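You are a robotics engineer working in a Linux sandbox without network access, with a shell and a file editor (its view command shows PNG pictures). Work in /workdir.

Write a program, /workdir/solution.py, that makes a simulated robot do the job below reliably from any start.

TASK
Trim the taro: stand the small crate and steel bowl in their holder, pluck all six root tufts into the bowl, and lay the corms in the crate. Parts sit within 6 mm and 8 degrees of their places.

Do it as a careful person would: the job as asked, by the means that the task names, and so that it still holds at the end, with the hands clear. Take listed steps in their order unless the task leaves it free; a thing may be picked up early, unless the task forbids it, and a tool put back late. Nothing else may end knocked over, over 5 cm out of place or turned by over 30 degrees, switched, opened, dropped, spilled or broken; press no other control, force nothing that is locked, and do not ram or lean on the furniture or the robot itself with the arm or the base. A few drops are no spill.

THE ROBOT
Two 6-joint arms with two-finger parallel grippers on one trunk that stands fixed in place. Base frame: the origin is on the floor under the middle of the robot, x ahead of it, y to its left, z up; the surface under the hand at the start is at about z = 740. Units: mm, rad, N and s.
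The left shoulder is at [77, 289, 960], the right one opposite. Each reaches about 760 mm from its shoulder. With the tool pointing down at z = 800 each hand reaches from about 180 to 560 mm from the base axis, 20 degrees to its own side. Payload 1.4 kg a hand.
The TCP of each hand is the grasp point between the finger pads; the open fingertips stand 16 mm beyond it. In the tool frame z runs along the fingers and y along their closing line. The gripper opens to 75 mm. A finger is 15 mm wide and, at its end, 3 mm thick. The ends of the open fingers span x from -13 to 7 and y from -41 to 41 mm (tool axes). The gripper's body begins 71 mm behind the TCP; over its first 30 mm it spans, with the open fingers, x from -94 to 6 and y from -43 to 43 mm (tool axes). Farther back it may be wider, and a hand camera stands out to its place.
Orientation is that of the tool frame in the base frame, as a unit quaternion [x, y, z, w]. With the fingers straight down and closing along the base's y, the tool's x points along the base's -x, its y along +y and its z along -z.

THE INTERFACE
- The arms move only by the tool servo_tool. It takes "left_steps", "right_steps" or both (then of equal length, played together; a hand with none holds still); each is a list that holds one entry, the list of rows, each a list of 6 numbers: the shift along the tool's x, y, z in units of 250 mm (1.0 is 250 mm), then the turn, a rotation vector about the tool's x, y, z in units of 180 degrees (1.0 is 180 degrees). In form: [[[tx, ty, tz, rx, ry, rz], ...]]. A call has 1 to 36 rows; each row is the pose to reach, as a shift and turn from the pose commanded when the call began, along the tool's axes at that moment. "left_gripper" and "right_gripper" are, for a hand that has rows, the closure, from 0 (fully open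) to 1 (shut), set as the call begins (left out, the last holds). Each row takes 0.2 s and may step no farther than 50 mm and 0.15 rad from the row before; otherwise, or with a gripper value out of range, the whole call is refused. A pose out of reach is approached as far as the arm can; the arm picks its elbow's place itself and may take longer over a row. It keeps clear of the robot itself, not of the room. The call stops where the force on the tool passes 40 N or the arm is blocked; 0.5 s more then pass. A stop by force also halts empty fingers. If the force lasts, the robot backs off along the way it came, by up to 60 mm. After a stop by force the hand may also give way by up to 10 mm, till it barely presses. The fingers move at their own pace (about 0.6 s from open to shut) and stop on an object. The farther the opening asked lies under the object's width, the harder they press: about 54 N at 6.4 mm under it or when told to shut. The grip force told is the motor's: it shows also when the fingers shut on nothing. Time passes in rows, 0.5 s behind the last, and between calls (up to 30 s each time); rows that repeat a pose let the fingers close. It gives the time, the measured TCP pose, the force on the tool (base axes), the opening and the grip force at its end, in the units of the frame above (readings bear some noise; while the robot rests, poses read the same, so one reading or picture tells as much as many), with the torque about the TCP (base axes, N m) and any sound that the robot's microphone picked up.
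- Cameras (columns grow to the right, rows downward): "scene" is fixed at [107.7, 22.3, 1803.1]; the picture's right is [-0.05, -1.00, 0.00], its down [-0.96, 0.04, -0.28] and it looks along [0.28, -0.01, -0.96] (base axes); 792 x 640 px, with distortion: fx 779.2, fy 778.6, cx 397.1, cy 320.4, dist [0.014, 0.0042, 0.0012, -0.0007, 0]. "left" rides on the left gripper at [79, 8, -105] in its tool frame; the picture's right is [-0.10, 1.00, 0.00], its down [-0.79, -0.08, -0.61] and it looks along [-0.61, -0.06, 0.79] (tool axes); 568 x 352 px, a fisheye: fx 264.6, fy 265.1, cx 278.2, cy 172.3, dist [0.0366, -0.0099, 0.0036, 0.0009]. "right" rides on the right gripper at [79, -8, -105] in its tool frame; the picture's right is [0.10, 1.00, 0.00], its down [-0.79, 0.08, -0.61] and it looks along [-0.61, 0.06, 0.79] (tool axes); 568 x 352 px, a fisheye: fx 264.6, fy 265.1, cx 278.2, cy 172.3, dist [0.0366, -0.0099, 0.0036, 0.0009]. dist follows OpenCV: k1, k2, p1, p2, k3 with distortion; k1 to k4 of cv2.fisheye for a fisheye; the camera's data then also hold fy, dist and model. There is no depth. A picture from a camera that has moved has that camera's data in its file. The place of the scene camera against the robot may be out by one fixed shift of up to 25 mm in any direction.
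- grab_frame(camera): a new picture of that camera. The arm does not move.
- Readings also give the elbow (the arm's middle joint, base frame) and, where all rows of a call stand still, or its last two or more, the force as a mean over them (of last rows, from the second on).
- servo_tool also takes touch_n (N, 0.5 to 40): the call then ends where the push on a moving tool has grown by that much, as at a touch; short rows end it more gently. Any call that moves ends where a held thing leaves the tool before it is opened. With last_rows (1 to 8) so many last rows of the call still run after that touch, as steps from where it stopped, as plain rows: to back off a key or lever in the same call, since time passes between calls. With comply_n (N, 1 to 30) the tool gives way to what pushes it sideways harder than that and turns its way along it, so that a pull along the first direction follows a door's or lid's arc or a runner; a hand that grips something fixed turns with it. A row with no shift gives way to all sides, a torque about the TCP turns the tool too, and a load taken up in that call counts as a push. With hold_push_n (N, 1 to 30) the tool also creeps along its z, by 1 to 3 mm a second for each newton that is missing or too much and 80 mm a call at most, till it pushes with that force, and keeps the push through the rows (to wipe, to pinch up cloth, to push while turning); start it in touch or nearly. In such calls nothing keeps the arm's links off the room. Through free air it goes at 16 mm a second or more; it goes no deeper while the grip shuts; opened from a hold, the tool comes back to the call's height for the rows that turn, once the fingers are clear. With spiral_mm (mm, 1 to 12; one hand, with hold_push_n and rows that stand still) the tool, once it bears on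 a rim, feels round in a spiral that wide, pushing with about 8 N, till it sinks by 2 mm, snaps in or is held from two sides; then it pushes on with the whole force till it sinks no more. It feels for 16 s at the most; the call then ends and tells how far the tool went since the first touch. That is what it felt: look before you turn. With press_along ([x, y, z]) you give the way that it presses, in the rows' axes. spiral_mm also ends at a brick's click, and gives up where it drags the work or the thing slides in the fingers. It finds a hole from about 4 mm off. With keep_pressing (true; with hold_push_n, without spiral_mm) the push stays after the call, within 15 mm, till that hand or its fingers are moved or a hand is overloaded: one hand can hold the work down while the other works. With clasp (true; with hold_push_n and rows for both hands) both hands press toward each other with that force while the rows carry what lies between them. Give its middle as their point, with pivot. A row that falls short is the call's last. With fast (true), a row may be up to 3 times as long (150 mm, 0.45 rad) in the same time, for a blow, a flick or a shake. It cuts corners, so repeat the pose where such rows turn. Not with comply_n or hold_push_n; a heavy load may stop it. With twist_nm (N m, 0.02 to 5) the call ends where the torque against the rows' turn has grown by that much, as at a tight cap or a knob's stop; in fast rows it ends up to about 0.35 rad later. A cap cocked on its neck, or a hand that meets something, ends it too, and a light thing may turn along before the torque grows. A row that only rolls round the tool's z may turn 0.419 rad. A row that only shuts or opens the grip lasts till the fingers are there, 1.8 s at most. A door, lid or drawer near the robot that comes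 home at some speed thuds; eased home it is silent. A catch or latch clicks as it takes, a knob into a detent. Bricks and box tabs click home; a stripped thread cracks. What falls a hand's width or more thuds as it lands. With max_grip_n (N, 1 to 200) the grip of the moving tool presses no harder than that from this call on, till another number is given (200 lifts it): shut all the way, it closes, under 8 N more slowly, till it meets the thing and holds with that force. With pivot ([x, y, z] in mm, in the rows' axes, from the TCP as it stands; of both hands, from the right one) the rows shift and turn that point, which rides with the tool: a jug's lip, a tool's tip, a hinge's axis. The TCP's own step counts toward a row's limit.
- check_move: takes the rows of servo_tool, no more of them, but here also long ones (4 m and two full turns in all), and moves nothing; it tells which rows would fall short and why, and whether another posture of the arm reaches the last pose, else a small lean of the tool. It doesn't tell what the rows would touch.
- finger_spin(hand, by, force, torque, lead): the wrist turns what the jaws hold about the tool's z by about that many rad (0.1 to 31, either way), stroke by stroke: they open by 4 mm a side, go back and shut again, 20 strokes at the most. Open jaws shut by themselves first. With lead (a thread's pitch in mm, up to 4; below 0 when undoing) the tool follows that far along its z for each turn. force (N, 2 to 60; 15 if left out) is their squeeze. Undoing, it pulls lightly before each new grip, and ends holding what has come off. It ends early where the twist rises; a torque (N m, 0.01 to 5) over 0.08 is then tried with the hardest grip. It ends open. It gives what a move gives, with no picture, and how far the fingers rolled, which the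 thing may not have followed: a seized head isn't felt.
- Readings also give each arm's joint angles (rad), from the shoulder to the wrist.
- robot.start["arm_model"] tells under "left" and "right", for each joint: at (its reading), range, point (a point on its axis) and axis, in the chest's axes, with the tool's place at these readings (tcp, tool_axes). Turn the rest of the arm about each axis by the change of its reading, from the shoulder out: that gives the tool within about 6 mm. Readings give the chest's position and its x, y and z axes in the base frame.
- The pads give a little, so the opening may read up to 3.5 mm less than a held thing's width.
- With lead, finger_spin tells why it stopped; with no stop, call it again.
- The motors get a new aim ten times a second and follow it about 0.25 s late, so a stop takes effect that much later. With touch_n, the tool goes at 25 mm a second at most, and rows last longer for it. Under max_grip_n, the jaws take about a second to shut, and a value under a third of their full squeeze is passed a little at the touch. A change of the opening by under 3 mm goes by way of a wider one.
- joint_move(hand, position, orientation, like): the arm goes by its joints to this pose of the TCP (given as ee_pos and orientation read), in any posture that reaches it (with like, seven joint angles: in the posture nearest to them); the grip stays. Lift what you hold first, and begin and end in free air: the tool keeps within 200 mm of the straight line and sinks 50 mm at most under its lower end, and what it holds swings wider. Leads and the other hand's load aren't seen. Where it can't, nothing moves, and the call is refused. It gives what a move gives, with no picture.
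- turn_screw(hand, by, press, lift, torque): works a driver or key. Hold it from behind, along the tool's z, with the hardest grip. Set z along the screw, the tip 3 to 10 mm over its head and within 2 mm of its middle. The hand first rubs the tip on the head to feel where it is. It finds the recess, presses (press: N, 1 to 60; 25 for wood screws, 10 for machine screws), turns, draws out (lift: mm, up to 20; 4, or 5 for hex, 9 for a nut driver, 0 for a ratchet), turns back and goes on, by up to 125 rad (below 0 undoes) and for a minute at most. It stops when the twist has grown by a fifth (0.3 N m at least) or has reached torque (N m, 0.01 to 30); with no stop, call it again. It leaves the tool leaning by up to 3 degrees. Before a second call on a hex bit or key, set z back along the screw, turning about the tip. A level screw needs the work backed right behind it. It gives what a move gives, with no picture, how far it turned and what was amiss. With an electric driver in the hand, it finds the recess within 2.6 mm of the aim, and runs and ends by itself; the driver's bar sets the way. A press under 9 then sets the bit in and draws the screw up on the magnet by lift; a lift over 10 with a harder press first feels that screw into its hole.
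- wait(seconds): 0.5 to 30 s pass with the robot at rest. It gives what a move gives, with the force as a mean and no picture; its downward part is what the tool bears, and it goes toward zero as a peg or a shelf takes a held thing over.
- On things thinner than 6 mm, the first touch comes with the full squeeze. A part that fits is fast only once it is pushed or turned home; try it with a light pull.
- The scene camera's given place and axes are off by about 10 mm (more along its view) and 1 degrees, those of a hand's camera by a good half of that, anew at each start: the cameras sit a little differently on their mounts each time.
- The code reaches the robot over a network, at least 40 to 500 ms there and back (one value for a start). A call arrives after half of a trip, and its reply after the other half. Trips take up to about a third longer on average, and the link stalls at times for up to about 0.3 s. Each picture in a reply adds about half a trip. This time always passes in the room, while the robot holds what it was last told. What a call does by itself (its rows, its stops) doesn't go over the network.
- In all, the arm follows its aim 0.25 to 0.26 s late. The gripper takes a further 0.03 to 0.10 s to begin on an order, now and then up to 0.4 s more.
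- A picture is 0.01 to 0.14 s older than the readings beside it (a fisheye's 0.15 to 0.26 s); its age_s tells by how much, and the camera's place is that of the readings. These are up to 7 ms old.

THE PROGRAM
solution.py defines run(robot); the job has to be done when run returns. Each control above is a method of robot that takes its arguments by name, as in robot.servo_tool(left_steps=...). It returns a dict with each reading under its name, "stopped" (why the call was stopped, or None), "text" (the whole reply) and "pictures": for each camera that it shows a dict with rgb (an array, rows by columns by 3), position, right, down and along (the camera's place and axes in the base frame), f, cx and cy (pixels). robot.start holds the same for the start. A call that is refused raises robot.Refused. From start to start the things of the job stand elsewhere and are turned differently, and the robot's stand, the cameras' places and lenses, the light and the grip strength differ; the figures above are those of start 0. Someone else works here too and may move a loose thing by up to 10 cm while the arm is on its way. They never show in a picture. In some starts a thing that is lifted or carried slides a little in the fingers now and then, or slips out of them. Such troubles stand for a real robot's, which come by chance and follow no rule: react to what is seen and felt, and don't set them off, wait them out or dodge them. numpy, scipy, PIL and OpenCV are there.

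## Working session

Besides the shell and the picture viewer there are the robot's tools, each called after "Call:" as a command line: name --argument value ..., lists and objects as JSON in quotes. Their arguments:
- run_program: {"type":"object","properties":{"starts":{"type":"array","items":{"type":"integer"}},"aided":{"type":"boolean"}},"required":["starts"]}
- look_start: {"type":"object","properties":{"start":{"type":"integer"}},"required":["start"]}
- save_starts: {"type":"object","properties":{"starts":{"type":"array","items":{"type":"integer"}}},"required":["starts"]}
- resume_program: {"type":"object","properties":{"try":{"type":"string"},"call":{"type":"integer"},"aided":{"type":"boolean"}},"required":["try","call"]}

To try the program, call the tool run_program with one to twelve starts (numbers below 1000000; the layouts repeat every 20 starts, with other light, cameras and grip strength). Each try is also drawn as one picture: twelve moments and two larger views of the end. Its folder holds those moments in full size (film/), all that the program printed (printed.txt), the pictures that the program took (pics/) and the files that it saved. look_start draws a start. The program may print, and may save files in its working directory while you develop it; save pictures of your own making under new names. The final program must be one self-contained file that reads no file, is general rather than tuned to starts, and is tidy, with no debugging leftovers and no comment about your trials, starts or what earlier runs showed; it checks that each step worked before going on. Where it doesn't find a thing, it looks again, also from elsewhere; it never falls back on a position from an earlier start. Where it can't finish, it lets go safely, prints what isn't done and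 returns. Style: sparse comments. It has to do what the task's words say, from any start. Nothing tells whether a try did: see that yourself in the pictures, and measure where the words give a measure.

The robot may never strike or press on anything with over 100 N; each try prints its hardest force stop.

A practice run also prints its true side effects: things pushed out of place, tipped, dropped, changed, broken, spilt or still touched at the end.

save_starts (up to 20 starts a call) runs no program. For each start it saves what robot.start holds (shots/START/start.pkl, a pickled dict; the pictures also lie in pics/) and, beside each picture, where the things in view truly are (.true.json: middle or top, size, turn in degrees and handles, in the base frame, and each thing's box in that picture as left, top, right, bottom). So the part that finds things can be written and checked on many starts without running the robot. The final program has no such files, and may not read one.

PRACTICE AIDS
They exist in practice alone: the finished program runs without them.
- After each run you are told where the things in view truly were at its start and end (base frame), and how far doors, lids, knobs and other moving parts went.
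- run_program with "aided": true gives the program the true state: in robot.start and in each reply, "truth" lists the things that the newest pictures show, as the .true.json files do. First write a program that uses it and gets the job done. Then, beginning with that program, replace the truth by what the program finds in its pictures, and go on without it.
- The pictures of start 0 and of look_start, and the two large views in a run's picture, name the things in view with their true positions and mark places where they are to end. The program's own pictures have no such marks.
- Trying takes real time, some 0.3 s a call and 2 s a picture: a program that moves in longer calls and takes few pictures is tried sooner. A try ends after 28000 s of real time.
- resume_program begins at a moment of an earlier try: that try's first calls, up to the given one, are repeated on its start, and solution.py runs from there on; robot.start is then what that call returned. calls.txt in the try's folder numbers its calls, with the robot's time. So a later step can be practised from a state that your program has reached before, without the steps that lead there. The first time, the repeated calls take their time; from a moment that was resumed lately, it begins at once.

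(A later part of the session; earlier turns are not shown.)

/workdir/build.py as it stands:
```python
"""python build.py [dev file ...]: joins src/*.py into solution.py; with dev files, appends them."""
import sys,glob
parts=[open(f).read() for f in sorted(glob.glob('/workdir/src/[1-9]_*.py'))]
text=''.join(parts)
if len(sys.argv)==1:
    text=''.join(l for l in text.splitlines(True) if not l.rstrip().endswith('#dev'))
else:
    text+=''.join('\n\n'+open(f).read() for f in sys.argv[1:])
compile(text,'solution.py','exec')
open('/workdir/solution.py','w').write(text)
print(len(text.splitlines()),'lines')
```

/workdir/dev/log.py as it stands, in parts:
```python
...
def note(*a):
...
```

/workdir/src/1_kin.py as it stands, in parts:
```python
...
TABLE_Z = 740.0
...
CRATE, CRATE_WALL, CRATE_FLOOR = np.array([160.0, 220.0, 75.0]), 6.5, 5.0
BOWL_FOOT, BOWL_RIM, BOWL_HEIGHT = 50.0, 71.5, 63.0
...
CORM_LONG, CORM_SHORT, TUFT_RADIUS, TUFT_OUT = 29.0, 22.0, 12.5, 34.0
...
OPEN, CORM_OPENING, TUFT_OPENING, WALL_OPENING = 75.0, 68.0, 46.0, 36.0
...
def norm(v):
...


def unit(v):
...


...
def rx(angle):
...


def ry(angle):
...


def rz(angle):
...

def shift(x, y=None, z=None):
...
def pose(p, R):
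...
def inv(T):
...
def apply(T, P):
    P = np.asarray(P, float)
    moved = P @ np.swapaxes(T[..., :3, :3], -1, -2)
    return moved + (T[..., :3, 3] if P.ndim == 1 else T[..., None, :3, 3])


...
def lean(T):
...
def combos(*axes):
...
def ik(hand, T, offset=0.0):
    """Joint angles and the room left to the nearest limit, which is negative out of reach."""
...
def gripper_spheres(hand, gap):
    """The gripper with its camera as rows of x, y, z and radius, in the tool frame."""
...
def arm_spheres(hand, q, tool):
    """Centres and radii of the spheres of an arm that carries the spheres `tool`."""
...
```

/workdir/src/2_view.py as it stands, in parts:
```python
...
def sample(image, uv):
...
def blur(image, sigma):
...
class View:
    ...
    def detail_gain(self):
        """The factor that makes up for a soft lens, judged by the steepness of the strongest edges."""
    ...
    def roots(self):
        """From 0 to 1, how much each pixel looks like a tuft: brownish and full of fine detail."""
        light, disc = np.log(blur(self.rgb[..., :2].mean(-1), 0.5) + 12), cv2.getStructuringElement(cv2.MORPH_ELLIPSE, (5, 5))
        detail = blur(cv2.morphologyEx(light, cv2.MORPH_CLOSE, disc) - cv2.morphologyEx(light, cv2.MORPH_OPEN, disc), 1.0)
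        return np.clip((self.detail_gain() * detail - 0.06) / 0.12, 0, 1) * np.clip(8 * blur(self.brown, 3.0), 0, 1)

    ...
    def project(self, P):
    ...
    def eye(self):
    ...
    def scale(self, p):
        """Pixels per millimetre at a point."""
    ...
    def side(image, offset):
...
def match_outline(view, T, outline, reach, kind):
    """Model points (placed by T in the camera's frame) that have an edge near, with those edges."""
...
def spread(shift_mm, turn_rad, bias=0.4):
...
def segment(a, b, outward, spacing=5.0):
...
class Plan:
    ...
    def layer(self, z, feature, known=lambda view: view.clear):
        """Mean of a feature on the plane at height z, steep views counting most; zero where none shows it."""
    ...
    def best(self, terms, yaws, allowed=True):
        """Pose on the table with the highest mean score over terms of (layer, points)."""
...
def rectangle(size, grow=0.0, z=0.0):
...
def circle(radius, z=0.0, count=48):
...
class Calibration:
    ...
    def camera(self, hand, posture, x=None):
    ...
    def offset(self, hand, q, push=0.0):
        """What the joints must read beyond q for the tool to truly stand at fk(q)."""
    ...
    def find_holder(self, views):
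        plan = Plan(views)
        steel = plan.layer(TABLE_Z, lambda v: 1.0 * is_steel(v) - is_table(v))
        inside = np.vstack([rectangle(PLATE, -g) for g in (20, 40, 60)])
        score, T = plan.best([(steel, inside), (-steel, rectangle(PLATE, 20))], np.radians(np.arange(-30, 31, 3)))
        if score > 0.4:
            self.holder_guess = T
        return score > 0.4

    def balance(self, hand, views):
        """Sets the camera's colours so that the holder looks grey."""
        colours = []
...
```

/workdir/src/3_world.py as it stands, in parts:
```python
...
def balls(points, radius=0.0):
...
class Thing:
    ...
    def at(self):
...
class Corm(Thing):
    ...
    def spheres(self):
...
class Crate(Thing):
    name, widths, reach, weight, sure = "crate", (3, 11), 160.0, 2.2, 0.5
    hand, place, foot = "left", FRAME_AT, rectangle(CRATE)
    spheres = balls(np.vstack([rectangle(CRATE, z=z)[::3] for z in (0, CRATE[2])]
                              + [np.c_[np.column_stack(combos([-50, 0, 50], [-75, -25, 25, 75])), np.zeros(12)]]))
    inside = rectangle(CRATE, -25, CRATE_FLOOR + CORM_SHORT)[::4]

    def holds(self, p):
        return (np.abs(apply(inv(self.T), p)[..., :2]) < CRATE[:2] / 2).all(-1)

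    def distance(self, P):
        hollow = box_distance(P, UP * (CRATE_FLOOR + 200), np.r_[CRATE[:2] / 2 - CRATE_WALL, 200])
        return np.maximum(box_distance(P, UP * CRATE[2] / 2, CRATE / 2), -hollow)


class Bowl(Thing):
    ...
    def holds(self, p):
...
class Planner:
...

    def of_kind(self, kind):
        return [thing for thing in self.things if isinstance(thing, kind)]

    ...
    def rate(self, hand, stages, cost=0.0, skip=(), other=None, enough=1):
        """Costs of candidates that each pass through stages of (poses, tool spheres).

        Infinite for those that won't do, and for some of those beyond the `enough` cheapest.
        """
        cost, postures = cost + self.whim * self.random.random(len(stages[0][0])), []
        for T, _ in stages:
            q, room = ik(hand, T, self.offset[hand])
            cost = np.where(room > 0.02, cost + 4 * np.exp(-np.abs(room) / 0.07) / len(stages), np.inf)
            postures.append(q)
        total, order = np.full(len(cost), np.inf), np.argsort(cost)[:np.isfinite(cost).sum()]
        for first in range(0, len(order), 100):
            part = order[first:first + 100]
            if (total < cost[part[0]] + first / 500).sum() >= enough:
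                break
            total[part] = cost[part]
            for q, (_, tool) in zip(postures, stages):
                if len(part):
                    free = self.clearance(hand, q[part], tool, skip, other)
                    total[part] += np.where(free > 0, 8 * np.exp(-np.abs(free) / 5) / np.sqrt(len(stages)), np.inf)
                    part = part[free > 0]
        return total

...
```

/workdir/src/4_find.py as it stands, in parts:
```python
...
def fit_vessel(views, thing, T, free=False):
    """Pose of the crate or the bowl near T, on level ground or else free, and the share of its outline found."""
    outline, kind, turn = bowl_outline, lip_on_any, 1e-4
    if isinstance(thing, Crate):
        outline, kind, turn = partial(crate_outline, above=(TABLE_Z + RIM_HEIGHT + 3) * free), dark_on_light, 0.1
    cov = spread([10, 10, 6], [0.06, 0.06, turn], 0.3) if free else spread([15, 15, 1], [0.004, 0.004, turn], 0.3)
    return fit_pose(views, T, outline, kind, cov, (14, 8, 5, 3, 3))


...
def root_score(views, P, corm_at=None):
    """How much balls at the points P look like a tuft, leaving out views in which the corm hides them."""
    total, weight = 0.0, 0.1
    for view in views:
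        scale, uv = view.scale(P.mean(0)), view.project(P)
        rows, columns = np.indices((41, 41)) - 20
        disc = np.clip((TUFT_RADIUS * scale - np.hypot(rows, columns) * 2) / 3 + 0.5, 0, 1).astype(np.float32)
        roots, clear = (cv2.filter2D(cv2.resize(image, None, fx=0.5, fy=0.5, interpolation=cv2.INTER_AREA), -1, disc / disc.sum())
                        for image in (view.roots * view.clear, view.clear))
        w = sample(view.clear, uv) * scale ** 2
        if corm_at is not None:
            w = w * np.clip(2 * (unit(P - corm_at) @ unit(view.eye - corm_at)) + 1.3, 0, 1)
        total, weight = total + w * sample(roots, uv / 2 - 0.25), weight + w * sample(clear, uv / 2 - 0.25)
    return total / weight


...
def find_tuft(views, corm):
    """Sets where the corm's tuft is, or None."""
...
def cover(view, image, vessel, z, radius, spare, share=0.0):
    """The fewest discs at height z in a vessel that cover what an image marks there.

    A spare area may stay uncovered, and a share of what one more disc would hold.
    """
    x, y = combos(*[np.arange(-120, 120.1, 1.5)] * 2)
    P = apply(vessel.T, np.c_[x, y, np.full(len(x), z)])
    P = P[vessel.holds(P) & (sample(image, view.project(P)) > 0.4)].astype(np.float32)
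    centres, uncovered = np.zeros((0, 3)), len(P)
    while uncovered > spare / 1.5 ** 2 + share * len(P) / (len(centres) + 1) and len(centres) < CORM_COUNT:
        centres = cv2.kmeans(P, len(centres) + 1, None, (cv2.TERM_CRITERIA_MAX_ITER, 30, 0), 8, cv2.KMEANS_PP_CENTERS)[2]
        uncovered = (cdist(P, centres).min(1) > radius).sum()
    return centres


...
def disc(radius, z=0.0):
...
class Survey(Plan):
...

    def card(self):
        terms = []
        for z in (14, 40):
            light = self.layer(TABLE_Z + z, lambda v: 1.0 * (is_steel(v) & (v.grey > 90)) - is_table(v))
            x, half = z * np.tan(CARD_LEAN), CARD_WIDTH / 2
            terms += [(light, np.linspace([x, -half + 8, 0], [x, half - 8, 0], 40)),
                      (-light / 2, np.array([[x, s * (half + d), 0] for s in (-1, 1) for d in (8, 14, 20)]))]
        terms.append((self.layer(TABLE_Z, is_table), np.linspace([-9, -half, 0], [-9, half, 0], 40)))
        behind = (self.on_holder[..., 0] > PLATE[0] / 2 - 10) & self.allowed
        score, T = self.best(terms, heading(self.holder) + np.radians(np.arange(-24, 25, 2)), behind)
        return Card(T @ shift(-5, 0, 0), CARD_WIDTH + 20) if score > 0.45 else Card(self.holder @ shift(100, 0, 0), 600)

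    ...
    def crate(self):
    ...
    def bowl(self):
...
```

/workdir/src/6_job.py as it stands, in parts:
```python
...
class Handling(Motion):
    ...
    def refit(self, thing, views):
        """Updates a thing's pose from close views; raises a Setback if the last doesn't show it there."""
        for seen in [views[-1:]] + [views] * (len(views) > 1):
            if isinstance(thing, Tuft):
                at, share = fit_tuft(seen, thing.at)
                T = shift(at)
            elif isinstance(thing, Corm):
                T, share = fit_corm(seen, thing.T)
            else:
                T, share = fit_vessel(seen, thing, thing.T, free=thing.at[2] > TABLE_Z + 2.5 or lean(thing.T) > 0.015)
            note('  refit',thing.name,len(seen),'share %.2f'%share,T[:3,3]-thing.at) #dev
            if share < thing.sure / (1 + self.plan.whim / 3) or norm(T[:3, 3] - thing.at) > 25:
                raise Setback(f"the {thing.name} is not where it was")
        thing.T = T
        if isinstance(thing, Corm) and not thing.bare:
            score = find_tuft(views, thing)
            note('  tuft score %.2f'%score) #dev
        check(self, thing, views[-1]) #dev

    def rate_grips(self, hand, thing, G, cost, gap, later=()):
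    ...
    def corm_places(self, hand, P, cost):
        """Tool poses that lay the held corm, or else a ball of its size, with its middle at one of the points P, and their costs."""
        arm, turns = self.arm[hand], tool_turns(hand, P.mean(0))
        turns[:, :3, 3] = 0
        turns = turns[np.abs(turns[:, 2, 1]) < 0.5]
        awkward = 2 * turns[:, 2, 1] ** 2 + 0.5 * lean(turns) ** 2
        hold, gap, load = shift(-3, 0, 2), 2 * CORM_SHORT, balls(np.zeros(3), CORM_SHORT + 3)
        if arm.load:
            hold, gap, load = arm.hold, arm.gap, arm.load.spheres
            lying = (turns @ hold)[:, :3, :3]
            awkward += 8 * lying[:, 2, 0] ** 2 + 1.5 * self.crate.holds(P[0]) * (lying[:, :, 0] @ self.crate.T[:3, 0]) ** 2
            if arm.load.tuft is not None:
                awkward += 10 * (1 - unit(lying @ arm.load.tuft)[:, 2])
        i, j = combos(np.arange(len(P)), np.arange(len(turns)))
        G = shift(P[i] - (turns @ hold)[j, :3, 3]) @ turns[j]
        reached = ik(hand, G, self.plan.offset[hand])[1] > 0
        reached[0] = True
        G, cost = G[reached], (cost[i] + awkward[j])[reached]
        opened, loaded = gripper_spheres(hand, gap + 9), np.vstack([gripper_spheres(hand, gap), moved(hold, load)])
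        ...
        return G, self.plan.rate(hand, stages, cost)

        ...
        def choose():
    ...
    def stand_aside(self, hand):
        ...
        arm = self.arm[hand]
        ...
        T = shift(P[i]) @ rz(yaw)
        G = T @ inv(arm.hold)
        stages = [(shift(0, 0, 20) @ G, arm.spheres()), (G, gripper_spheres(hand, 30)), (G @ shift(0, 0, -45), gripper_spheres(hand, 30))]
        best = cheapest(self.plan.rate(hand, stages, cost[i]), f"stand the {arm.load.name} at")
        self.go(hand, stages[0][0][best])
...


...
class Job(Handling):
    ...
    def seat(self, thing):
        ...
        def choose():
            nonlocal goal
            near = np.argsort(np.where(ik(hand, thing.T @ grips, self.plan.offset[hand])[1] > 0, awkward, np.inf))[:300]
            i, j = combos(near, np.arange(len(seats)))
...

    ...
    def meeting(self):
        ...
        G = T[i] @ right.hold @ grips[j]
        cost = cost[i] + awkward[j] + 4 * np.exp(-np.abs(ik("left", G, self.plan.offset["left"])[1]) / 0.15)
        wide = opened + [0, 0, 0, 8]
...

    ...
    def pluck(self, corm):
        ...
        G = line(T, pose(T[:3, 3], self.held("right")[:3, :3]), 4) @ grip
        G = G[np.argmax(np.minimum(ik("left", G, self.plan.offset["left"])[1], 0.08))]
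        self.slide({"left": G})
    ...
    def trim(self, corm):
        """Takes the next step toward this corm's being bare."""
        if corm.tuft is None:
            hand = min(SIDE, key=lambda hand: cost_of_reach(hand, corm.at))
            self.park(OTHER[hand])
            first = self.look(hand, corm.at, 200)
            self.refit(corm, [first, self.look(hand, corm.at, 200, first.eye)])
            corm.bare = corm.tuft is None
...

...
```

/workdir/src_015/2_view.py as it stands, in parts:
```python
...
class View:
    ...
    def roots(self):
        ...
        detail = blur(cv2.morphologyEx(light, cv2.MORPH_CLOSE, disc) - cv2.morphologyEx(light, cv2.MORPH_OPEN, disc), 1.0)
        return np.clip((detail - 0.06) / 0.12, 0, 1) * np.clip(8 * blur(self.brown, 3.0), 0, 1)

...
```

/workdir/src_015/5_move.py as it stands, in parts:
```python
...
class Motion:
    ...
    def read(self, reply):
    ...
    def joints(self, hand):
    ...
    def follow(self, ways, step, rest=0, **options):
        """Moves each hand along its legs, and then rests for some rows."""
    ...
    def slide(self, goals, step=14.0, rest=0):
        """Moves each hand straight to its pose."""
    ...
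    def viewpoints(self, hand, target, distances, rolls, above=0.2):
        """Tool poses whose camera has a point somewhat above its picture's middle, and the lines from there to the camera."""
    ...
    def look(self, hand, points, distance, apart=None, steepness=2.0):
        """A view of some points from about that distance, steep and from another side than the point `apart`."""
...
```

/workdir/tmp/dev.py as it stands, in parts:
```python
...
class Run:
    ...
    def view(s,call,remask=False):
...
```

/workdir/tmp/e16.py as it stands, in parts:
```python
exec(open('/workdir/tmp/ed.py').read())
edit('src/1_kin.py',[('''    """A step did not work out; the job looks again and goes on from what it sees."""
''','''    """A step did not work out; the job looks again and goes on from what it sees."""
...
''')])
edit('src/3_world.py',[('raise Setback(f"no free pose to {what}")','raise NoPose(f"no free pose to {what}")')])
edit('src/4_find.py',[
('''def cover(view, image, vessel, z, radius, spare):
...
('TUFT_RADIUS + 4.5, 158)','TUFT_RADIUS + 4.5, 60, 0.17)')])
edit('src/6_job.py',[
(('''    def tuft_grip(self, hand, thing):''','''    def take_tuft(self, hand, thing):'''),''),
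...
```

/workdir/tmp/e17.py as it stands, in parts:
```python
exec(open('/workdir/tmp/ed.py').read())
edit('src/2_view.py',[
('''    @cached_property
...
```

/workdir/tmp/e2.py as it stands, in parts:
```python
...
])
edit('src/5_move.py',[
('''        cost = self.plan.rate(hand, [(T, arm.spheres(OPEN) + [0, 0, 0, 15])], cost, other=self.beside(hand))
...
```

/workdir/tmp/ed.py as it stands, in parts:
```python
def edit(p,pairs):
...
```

```bash
cd /workdir && awk 'length>120 && !/#dev$/ {print FILENAME":"FNR": "$0}' src/*.py | sed 's/^src\///'
```

```text
2_view.py:58:         light, disc = np.log(blur(self.rgb[..., :2].mean(-1), 0.5) + 12), cv2.getStructuringElement(cv2.MORPH_ELLIPSE, (5, 5))
2_view.py:59:         detail = blur(cv2.morphologyEx(light, cv2.MORPH_CLOSE, disc) - cv2.morphologyEx(light, cv2.MORPH_OPEN, disc), 1.0)
2_view.py:166:         matches = [match_outline(v, place(v, x), outline(v, place(v, x)), int(np.ceil(reach * grain(v))), kind) for v in views]
2_view.py:209:         for P, outward in ((np.c_[front, s * (view.gap / 2 + thick), z], s), (np.c_[back, s * (view.gap / 2 + draft), z], -s)):
2_view.py:230:                 self.sights[view, z] = view.project(P).astype(np.float32), ((view.eye[2] - z) / norm(P - view.eye)).clip(0, 1) ** 3
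2_view.py:368:                 edges = match_outline(view, T, segment([x, -500, 0], [x, 500, 0], [1.0, 0, 0], 20), 25, steel_on_table)[1]
2_view.py:373:             a, b = least_squares(lambda p: p[0] + p[1] * y[near] - x[near], [np.median(x), 0], loss="cauchy", f_scale=0.5).x
3_world.py:73:     spheres = balls(np.vstack([circle(BOWL_FOOT, 0, 16), circle(BOWL_FOOT / 2, 0, 6), circle(BOWL_RIM, BOWL_HEIGHT, 20)]))
4_find.py:6:     inner, outer = np.maximum(side(view.blue, -2), side(view.blue, -4)), np.minimum(side(view.blue, 2), side(view.blue, 4))
4_find.py:57:         return fit_pose(views, start, corm_outline, brown_on_any, cov, (7, 5, 4, 4), lambda view: 2 * view.scale(T[:3, 3]))
4_find.py:75:         roots, clear = (cv2.filter2D(cv2.resize(image, None, fx=0.5, fy=0.5, interpolation=cv2.INTER_AREA), -1, disc / disc.sum())
4_find.py:114:         centres = cv2.kmeans(P, len(centres) + 1, None, (cv2.TERM_CRITERIA_MAX_ITER, 30, 0), 8, cv2.KMEANS_PP_CENTERS)[2]
4_find.py:175:         edge = self.layer(z, lambda v: np.clip((cv2.dilate(v.lip, np.ones((5, 5))) - cv2.erode(v.lip, np.ones((5, 5)))) / 40, 0, 1))
4_find.py:181:         """Pose of the crate or the bowl near T, which may be perched on the holder, and the share of its outline found."""
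4_find.py:216:             score, T = self.best([(self.layer(TABLE_Z + z, feature, self.unexplained.get), disc(radius))], [0.0], allowed)
5_move.py:71:         return arm_spheres(arm.hand, self.joints(arm.hand), arm.spheres() if load else gripper_spheres(arm.hand, arm.gap))
5_move.py:136:         self.follow({hand: legs}, 32 if arm.load else 45, rest, **({} if gap is None else {f"{hand}_gripper": 1 - gap / OPEN}))
5_move.py:177:         """Tool poses whose camera has a point somewhat above its picture's middle, and the lines from there to the camera."""
5_move.py:189:         T, out = self.viewpoints(hand, target, distance * np.array([1, 1.2, 1.45, 1.75, 2.1]), np.linspace(-1.8, 1.8, 9), 0.36)
5_move.py:190:         cost = 0.3 * norm(ik(hand, T)[0] - self.joints(hand)) + 3 * norm(out) / distance + 4 * steepness * (1 - unit(out)[:, 2]) ** 2
6_job.py:24:     cost = 2 * (1 + G[:, :3, 2] @ out) + 8 * (closing @ out) ** 2 + (closing @ thing.T[:3, 0]) ** 2 + 3 * closing[:, 2] ** 2
6_job.py:33:     fits = askew < 0.5 if corm.tuft is None else (askew < 0.85) & (np.abs(closing @ corm.T[:3, :3] @ unit(corm.tuft)) < 0.7)
6_job.py:52:     """The foot's corner under the grip, and the poses by which it goes in first and is drawn to the rim for the rest to follow."""
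6_job.py:97:         """Grips a thing at the pose that `choose` gives and lifts it; `anchor` gives the point that the grip follows."""
6_job.py:99:         views = [self.look(hand, apply(thing.T, thing.spheres[:, :3]), 170 + thing.reach * 0.8, apply(choose(), [79, 0, -150]))]
6_job.py:150:         """Tool poses that lay the held corm, or else a ball of its size, with its middle at one of the points P, and their costs."""
6_job.py:159:             awkward += 8 * lying[:, 2, 0] ** 2 + 1.5 * self.crate.holds(P[0]) * (lying[:, :, 0] @ self.crate.T[:3, 0]) ** 2
6_job.py:168:         stages = [(G, opened), (shift(0, 0, 7) @ G, loaded), (shift(0, 0, 30) @ G, loaded), (G @ shift(0, 0, -35), opened)]
6_job.py:185:         """Lays the held corm or tuft on a free spot of the table, best one that both hands or else the hand `later` reach."""
6_job.py:234:         stages = [(shift(0, 0, 20) @ G, arm.spheres()), (G, gripper_spheres(hand, 30)), (G @ shift(0, 0, -45), gripper_spheres(hand, 30))]
6_job.py:328:             cost = self.rate_grips(hand, thing, G, awkward[i] + far, WALL_OPENING, [H, shift(0, 0, 30) @ H, H @ shift(0, 0, -45)])
6_job.py:399:         grips = pose(np.zeros(3), np.column_stack([np.cross(across, out), across, out])) @ rx(roll) @ ry(pitch) @ rz(flip) @ shift(3, 0, 0)
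6_job.py:401:         free = np.array([(cdist(apply(G, opened[:, :3]), closed[:, :3]) - opened[:, 3:] - closed[:, 3]).min() for G in right.hold @ grips])
6_job.py:403:         x, y, z, azimuth, tilt, spin = combos([280, 340, 400, 460], [-80, 0, 80], [30, 60, 95, 135], np.linspace(0.4, 1.9, 4),
6_job.py:409:         reach = np.max([ik("left", T @ right.hold @ G, self.plan.offset["left"])[1] for G in grips[np.isfinite(awkward)]] + [0 * x], 0)
6_job.py:451:             self.slide({"right": shift(0.6 * pull * out) @ start["right"], "left": shift(-0.4 * pull * out) @ start["left"]}, 5)
6_job.py:469:         crowded = 8 * np.exp(-(cdist(spots[:, :2], (self.in_bowl - self.bowl.at)[:, :2]) / 22) ** 2).sum(1) - norm(spots) / 30
6_job.py:475:         cost = crowded[i] + z / 12 + lean(G) ** 2 + 4 * G[:, 2, 1] ** 2 + 0.3 * norm(ik("right", G)[0] - self.joints("right"))
6_job.py:477:         cost = self.plan.rate("right", [(G, opened), (shift(0, 0, 40) @ G, opened), (G @ shift(0, 0, -35), opened)], cost)
6_job.py:583:             self.trim(min(untrimmed, key=lambda corm: abs(corm.at[1]) + 100 * self.plan.whim * self.plan.random.random()))
```

```bash
cd /workdir && cp -r src src_016pre && cat > tmp/e18.py <<'E'
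exec(open('/workdir/tmp/ed.py').read())
edit('src/1_kin.py',[('''    moved = P @ np.swapaxes(T[..., :3, :3], -1, -2)
    return moved + (''','''    turned = P @ np.swapaxes(T[..., :3, :3], -1, -2)
    return turned + (''')])
edit('src/2_view.py',[
(('''        light, disc = np.log(''','''        return np.clip((self.detail_gain()'''),'''        light = np.log(blur(self.rgb[..., :2].mean(-1), 0.5) + 12)
        spot = cv2.getStructuringElement(cv2.MORPH_ELLIPSE, (5, 5))
        closed, opened = (cv2.morphologyEx(light, how, spot) for how in (cv2.MORPH_CLOSE, cv2.MORPH_OPEN))
        detail = self.detail_gain() * blur(closed - opened, 1.0)
'''),
('np.clip((self.detail_gain() * detail - 0.06)','np.clip((detail - 0.06)'),
('''int(np.ceil(reach * grain(v))), kind) for v in views]''','''int(np.ceil(reach * grain(v))), kind)
                   for v in views]'''),
('''        for P, outward in ((np.c_[front, s * (view.gap / 2 + thick), z], s), (np.c_[back, s * (view.gap / 2 + draft), z], -s)):
''','''        for x, y, outward in ((front, thick, s), (back, draft, -s)):
            P = np.c_[x, s * (view.gap / 2 + y), z]
'''),
('''                self.sights[view, z] = view.project(P).astype(np.float32), ((view.eye[2] - z) / norm(P - view.eye)).clip(0, 1) ** 3
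''','''                steep = ((view.eye[2] - z) / norm(P - view.eye)).clip(0, 1) ** 3
                self.sights[view, z] = view.project(P).astype(np.float32), steep
'''),
('''                edges = match_outline(view, T, segment([x, -500, 0], [x, 500, 0], [1.0, 0, 0], 20), 25, steel_on_table)[1]
''','''                guess = segment([x, -500, 0], [x, 500, 0], [1.0, 0, 0], 20)
                edges = match_outline(view, T, guess, 25, steel_on_table)[1]
'''),
('''            a, b = least_squares(lambda p: p[0] + p[1] * y[near] - x[near], [np.median(x), 0], loss="cauchy", f_scale=0.5).x
''','''            a, b = least_squares(lambda p: p[0] + p[1] * y[near] - x[near], [np.median(x), 0],
                                 loss="cauchy", f_scale=0.5).x
'''),
])
edit('src/3_world.py',[
('''circle(BOWL_FOOT / 2, 0, 6), circle(BOWL_RIM, BOWL_HEIGHT, 20)]))''','''circle(BOWL_FOOT / 2, 0, 6),
                               circle(BOWL_RIM, BOWL_HEIGHT, 20)]))'''),
('''    spheres = balls(np.vstack([rectangle(CRATE, z=z)[::3] for z in (0, CRATE[2])]
                              + [np.c_[np.column_stack(combos([-50, 0, 50], [-75, -25, 25, 75])), np.zeros(12)]]))
''','''    spheres = balls(np.vstack([rectangle(CRATE)[::3], rectangle(CRATE, z=CRATE[2])[::3],
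                               np.column_stack(combos([-50, 0, 50], [-75, -25, 25, 75], [0]))]))
'''),
])
edit('src/4_find.py',[
('''    inner, outer = np.maximum(side(view.blue, -2), side(view.blue, -4)), np.minimum(side(view.blue, 2), side(view.blue, 4))
''','''    inner = np.maximum(side(view.blue, -2), side(view.blue, -4))
    outer = np.minimum(side(view.blue, 2), side(view.blue, 4))
'''),
('outline, kind, turn = bowl_outline, lip_on_any, 1e-4','outline, kind, yaw = bowl_outline, lip_on_any, 1e-4'),
('outline, kind, turn = partial(','outline, kind, yaw = partial('),
('[0.06, 0.06, turn], 0.3) if free else spread([15, 15, 1], [0.004, 0.004, turn], 0.3)','[0.06, 0.06, yaw], 0.3) if free else spread([15, 15, 1], [0.004, 0.004, yaw], 0.3)'),
('(7, 5, 4, 4), lambda view: 2 * view.scale(T[:3, 3]))','(7, 5, 4, 4), lambda v: 2 * v.scale(T[:3, 3]))'),
(('''        disc = np.clip((TUFT_RADIUS''','''        w = sample(view.clear, uv) * scale ** 2'''),'''        spot = np.clip((TUFT_RADIUS * scale - np.hypot(rows, columns) * 2) / 3 + 0.5, 0, 1).astype(np.float32)
        halves = (cv2.resize(image, None, fx=0.5, fy=0.5, interpolation=cv2.INTER_AREA)
                  for image in (view.roots * view.clear, view.clear))
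        roots, clear = (cv2.filter2D(image, -1, spot / spot.sum()) for image in halves)
'''),
('''    centres, uncovered = np.zeros((0, 3)), len(P)
''','''    centres, uncovered, rounds = np.zeros((0, 3)), len(P), (cv2.TERM_CRITERIA_MAX_ITER, 30, 0)
'''),
('None, (cv2.TERM_CRITERIA_MAX_ITER, 30, 0), 8,','None, rounds, 8,'),
('np.clip((cv2.dilate(v.lip, np.ones((5, 5))) - cv2.erode(v.lip, np.ones((5, 5)))) / 40, 0, 1))','np.clip(cv2.morphologyEx(v.lip, cv2.MORPH_GRADIENT, np.ones((5, 5))) / 40, 0, 1))'),
('"""Pose of the crate or the bowl near T, which may be perched on the holder, and the share of its outline found."""','"""Pose of the crate or the bowl near T, perhaps perched on the holder, and the share of its outline found."""'),
('''            score, T = self.best([(self.layer(TABLE_Z + z, feature, self.unexplained.get), disc(radius))], [0.0], allowed)
''','''            layer = self.layer(TABLE_Z + z, feature, self.unexplained.get)
            score, T = self.best([(layer, disc(radius))], [0.0], allowed)
'''),
('''    def card(self):
''','''    def card(self):
        """The card; where it isn't made out, a wide zone behind the holder that the arms keep out of."""
'''),
])
edit('src/5_move.py',[
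('''        return arm_spheres(arm.hand, self.joints(arm.hand), arm.spheres() if load else gripper_spheres(arm.hand, arm.gap))
''','''        tool = arm.spheres() if load else gripper_spheres(arm.hand, arm.gap)
        return arm_spheres(arm.hand, self.joints(arm.hand), tool)
'''),
('''        self.follow({hand: legs}, 32 if arm.load else 45, rest, **({} if gap is None else {f"{hand}_gripper": 1 - gap / OPEN}))
''','''        closure = {} if gap is None else {f"{hand}_gripper": 1 - gap / OPEN}
        self.follow({hand: legs}, 32 if arm.load else 45, rest, **closure)
'''),
('"""Tool poses whose camera has a point somewhat above its picture\'s middle, and the lines from there to the camera."""','"""Tool poses that have a point somewhat above the picture\'s middle, and the lines from it to the camera."""'),
('''        T, out = self.viewpoints(hand, target, distance * np.array([1, 1.2, 1.45, 1.75, 2.1]), np.linspace(-1.8, 1.8, 9), 0.36)
        cost = 0.3 * norm(ik(hand, T)[0] - self.joints(hand)) + 3 * norm(out) / distance + 4 * steepness * (1 - unit(out)[:, 2]) ** 2
''','''        distances = distance * np.array([1, 1.2, 1.45, 1.75, 2.1])
        T, out = self.viewpoints(hand, target, distances, np.linspace(-1.8, 1.8, 9), 0.36)
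        cost = 0.3 * norm(ik(hand, T)[0] - self.joints(hand)) + 3 * norm(out) / distance
        cost += 4 * steepness * (1 - unit(out)[:, 2]) ** 2
'''),
])
edit('src/6_job.py',[
('''    cost = 2 * (1 + G[:, :3, 2] @ out) + 8 * (closing @ out) ** 2 + (closing @ thing.T[:3, 0]) ** 2 + 3 * closing[:, 2] ** 2
    return G, np.where(free > 0, cost + 2 * np.exp(-np.abs(free) / 2) + 3 * np.maximum(forward, 0) ** 4, np.inf)
''','''    cost = 2 * (1 + G[:, :3, 2] @ out) + 3 * np.maximum(forward, 0) ** 4
    cost += 8 * (closing @ out) ** 2 + (closing @ thing.T[:3, 0]) ** 2 + 3 * closing[:, 2] ** 2
    return G, np.where(free > 0, cost + 2 * np.exp(-np.abs(free) / 2), np.inf)
'''),
('''    fits = askew < 0.5 if corm.tuft is None else (askew < 0.85) & (np.abs(closing @ corm.T[:3, :3] @ unit(corm.tuft)) < 0.7)
''','''    if corm.tuft is None:
        fits = askew < 0.5
    else:
        fits = (askew < 0.85) & (np.abs(closing @ corm.T[:3, :3] @ unit(corm.tuft)) < 0.7)
'''),
('''"""The foot's corner under the grip, and the poses by which it goes in first and is drawn to the rim for the rest to follow."""''','''"""The foot's corner under the grip, and the poses by which it goes in first and is drawn to the rim."""'''),
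('''"""Grips a thing at the pose that `choose` gives and lifts it; `anchor` gives the point that the grip follows."""''','''"""Grips a thing at the pose that `choose` gives and lifts it; the grip follows the point `anchor` gives."""'''),
('''        views = [self.look(hand, apply(thing.T, thing.spheres[:, :3]), 170 + thing.reach * 0.8, apply(choose(), [79, 0, -150]))]
''','''        camera = apply(choose(), [79, 0, -150])
        views = [self.look(hand, apply(thing.T, thing.spheres[:, :3]), 170 + thing.reach * 0.8, camera)]
'''),
('''"""Tool poses that lay the held corm, or else a ball of its size, with its middle at one of the points P, and their costs."""''','''"""Tool poses that lay the load, or else a ball of a corm's size, at one of the points P, and their costs."""'''),
('''            awkward += 8 * lying[:, 2, 0] ** 2 + 1.5 * self.crate.holds(P[0]) * (lying[:, :, 0] @ self.crate.T[:3, 0]) ** 2
''','''            awkward += 8 * lying[:, 2, 0] ** 2
            if self.crate.holds(P[0]):
                awkward += 1.5 * (lying[:, :, 0] @ self.crate.T[:3, 0]) ** 2
'''),
('''        stages = [(G, opened), (shift(0, 0, 7) @ G, loaded), (shift(0, 0, 30) @ G, loaded), (G @ shift(0, 0, -35), opened)]
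''','''        stages = [(G, opened), (shift(0, 0, 7) @ G, loaded), (shift(0, 0, 30) @ G, loaded),
                  (G @ shift(0, 0, -35), opened)]
'''),
('''"""Lays the held corm or tuft on a free spot of the table, best one that both hands or else the hand `later` reach."""''','''"""Lays the held corm or tuft on a free spot of the table, best in reach of both hands or the hand `later`."""'''),
('''        G = T @ inv(arm.hold)
        stages = [(shift(0, 0, 20) @ G, arm.spheres()), (G, gripper_spheres(hand, 30)), (G @ shift(0, 0, -45), gripper_spheres(hand, 30))]
''','''        G, opened = T @ inv(arm.hold), gripper_spheres(hand, 30)
        stages = [(shift(0, 0, 20) @ G, arm.spheres()), (G, opened), (G @ shift(0, 0, -45), opened)]
'''),
('''            cost = self.rate_grips(hand, thing, G, awkward[i] + far, WALL_OPENING, [H, shift(0, 0, 30) @ H, H @ shift(0, 0, -45)])
''','''            later = [H, shift(0, 0, 30) @ H, H @ shift(0, 0, -45)]
            cost = self.rate_grips(hand, thing, G, awkward[i] + far, WALL_OPENING, later)
'''),
('''        grips = pose(np.zeros(3), np.column_stack([np.cross(across, out), across, out])) @ rx(roll) @ ry(pitch) @ rz(flip) @ shift(3, 0, 0)
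''','''        facing = pose(np.zeros(3), np.column_stack([np.cross(across, out), across, out]))
        grips = facing @ rx(roll) @ ry(pitch) @ rz(flip) @ shift(3, 0, 0)
'''),
('''- opened[:, 3:] - closed[:, 3]).min() for G in right.hold @ grips])''','''- opened[:, 3:] - closed[:, 3]).min()
                         for G in right.hold @ grips])'''),
('''[30, 60, 95, 135], np.linspace(0.4, 1.9, 4),
                                              np.linspace(0.4, 1.5, 4),''','''[30, 60, 95, 135],
                                              np.linspace(0.4, 1.9, 4), np.linspace(0.4, 1.5, 4),'''),
('''        reach = np.max([ik("left", T @ right.hold @ G, self.plan.offset["left"])[1] for G in grips[np.isfinite(awkward)]] + [0 * x], 0)
''','''        reach = np.max([self.plan.room("left", T @ right.hold @ G) for G in grips[np.isfinite(awkward)]] + [0 * x], 0)
'''),
('np.abs(ik("left", G, self.plan.offset["left"])[1])','np.abs(self.plan.room("left", G))'),
('np.minimum(ik("left", G, self.plan.offset["left"])[1], 0.08)','np.minimum(self.plan.room("left", G), 0.08)'),
('ik(hand, G, self.plan.offset[hand])[1] > 0','self.plan.room(hand, G) > 0'),
('ik(hand, thing.T @ grips, self.plan.offset[hand])[1] > 0','self.plan.room(hand, thing.T @ grips) > 0'),
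('''            self.slide({"right": shift(0.6 * pull * out) @ start["right"], "left": shift(-0.4 * pull * out) @ start["left"]}, 5)
''','''            self.slide({"right": shift(0.6 * pull * out) @ start["right"],
                        "left": shift(-0.4 * pull * out) @ start["left"]}, 5)
'''),
('''        crowded = 8 * np.exp(-(cdist(spots[:, :2], (self.in_bowl - self.bowl.at)[:, :2]) / 22) ** 2).sum(1) - norm(spots) / 30
''','''        apart = cdist(spots[:, :2], (self.in_bowl - self.bowl.at)[:, :2])
        crowded = 8 * np.exp(-(apart / 22) ** 2).sum(1) - norm(spots) / 30
'''),
('''        cost = crowded[i] + z / 12 + lean(G) ** 2 + 4 * G[:, 2, 1] ** 2 + 0.3 * norm(ik("right", G)[0] - self.joints("right"))
''','''        cost = crowded[i] + z / 12 + lean(G) ** 2 + 4 * G[:, 2, 1] ** 2
        cost += 0.3 * norm(ik("right", G)[0] - self.joints("right"))
'''),
('''        cost = self.plan.rate("right", [(G, opened), (shift(0, 0, 40) @ G, opened), (G @ shift(0, 0, -35), opened)], cost)
''','''        cost = self.plan.rate("right", [(T, opened) for T in (G, shift(0, 0, 40) @ G, G @ shift(0, 0, -35))], cost)
'''),
('''            self.trim(min(untrimmed, key=lambda corm: abs(corm.at[1]) + 100 * self.plan.whim * self.plan.random.random()))
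''','''            self.trim(min(untrimmed, key=lambda corm: abs(corm.at[1]) + 100 * self.plan.dither()))
'''),
('''            score = find_tuft(views, thing)
            note('  tuft score %.2f'%score) #dev
''','''            find_tuft(views, thing)
            note('  tuft score %.2f'%thing.score) #dev
'''),
])
edit('src/4_find.py',[('''    return score


def cover''','''    corm.score = score #dev


def cover''')])
edit('src/3_world.py',[
('''    def of_kind(self, kind):
''','''    def dither(self, count=None):
        """Random costs that grow with the whim, so that a step that failed is tried another way."""
        return self.whim * self.random.random(count)

    def room(self, hand, T):
        return ik(hand, T, self.offset[hand])[1]

    def of_kind(self, kind):
'''),
('cost + self.whim * self.random.random(len(stages[0][0])), []','cost + self.dither(len(stages[0][0])), []'),
])
E
python tmp/e18.py && python build.py && python tmp/lint.py && awk 'length>120 {print FNR": "$0}' solution.py; grep -nE "note\(|check\(|#" solution.py
```

```text
2039 lines
unused top ['run']
stored only set()
undefined top x
undefined top y
0 lines over 120 []
17:# Sizes of the things of the job; places on the holder count from its middle.
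33:# The elbow is kept bent: in a straight arm the joints' friction reads as a large force.
49:# ---------------------------------------------------------------- geometry
140:# ---------------------------------------------------------------- arms
242:# ---------------------------------------------------------------- pictures
522:# ---------------------------------------------------------------- calibration
680:# ---------------------------------------------------------------- things
791:# ---------------------------------------------------------------- planning
903:# ---------------------------------------------------------------- finding things
1150:# ---------------------------------------------------------------- moving
1405:# ---------------------------------------------------------------- grips
1641:# ---------------------------------------------------------------- the job
```

```bash
cd /workdir && python build.py dev/log.py && cp -r src src_016
```

```text
2133 lines
```

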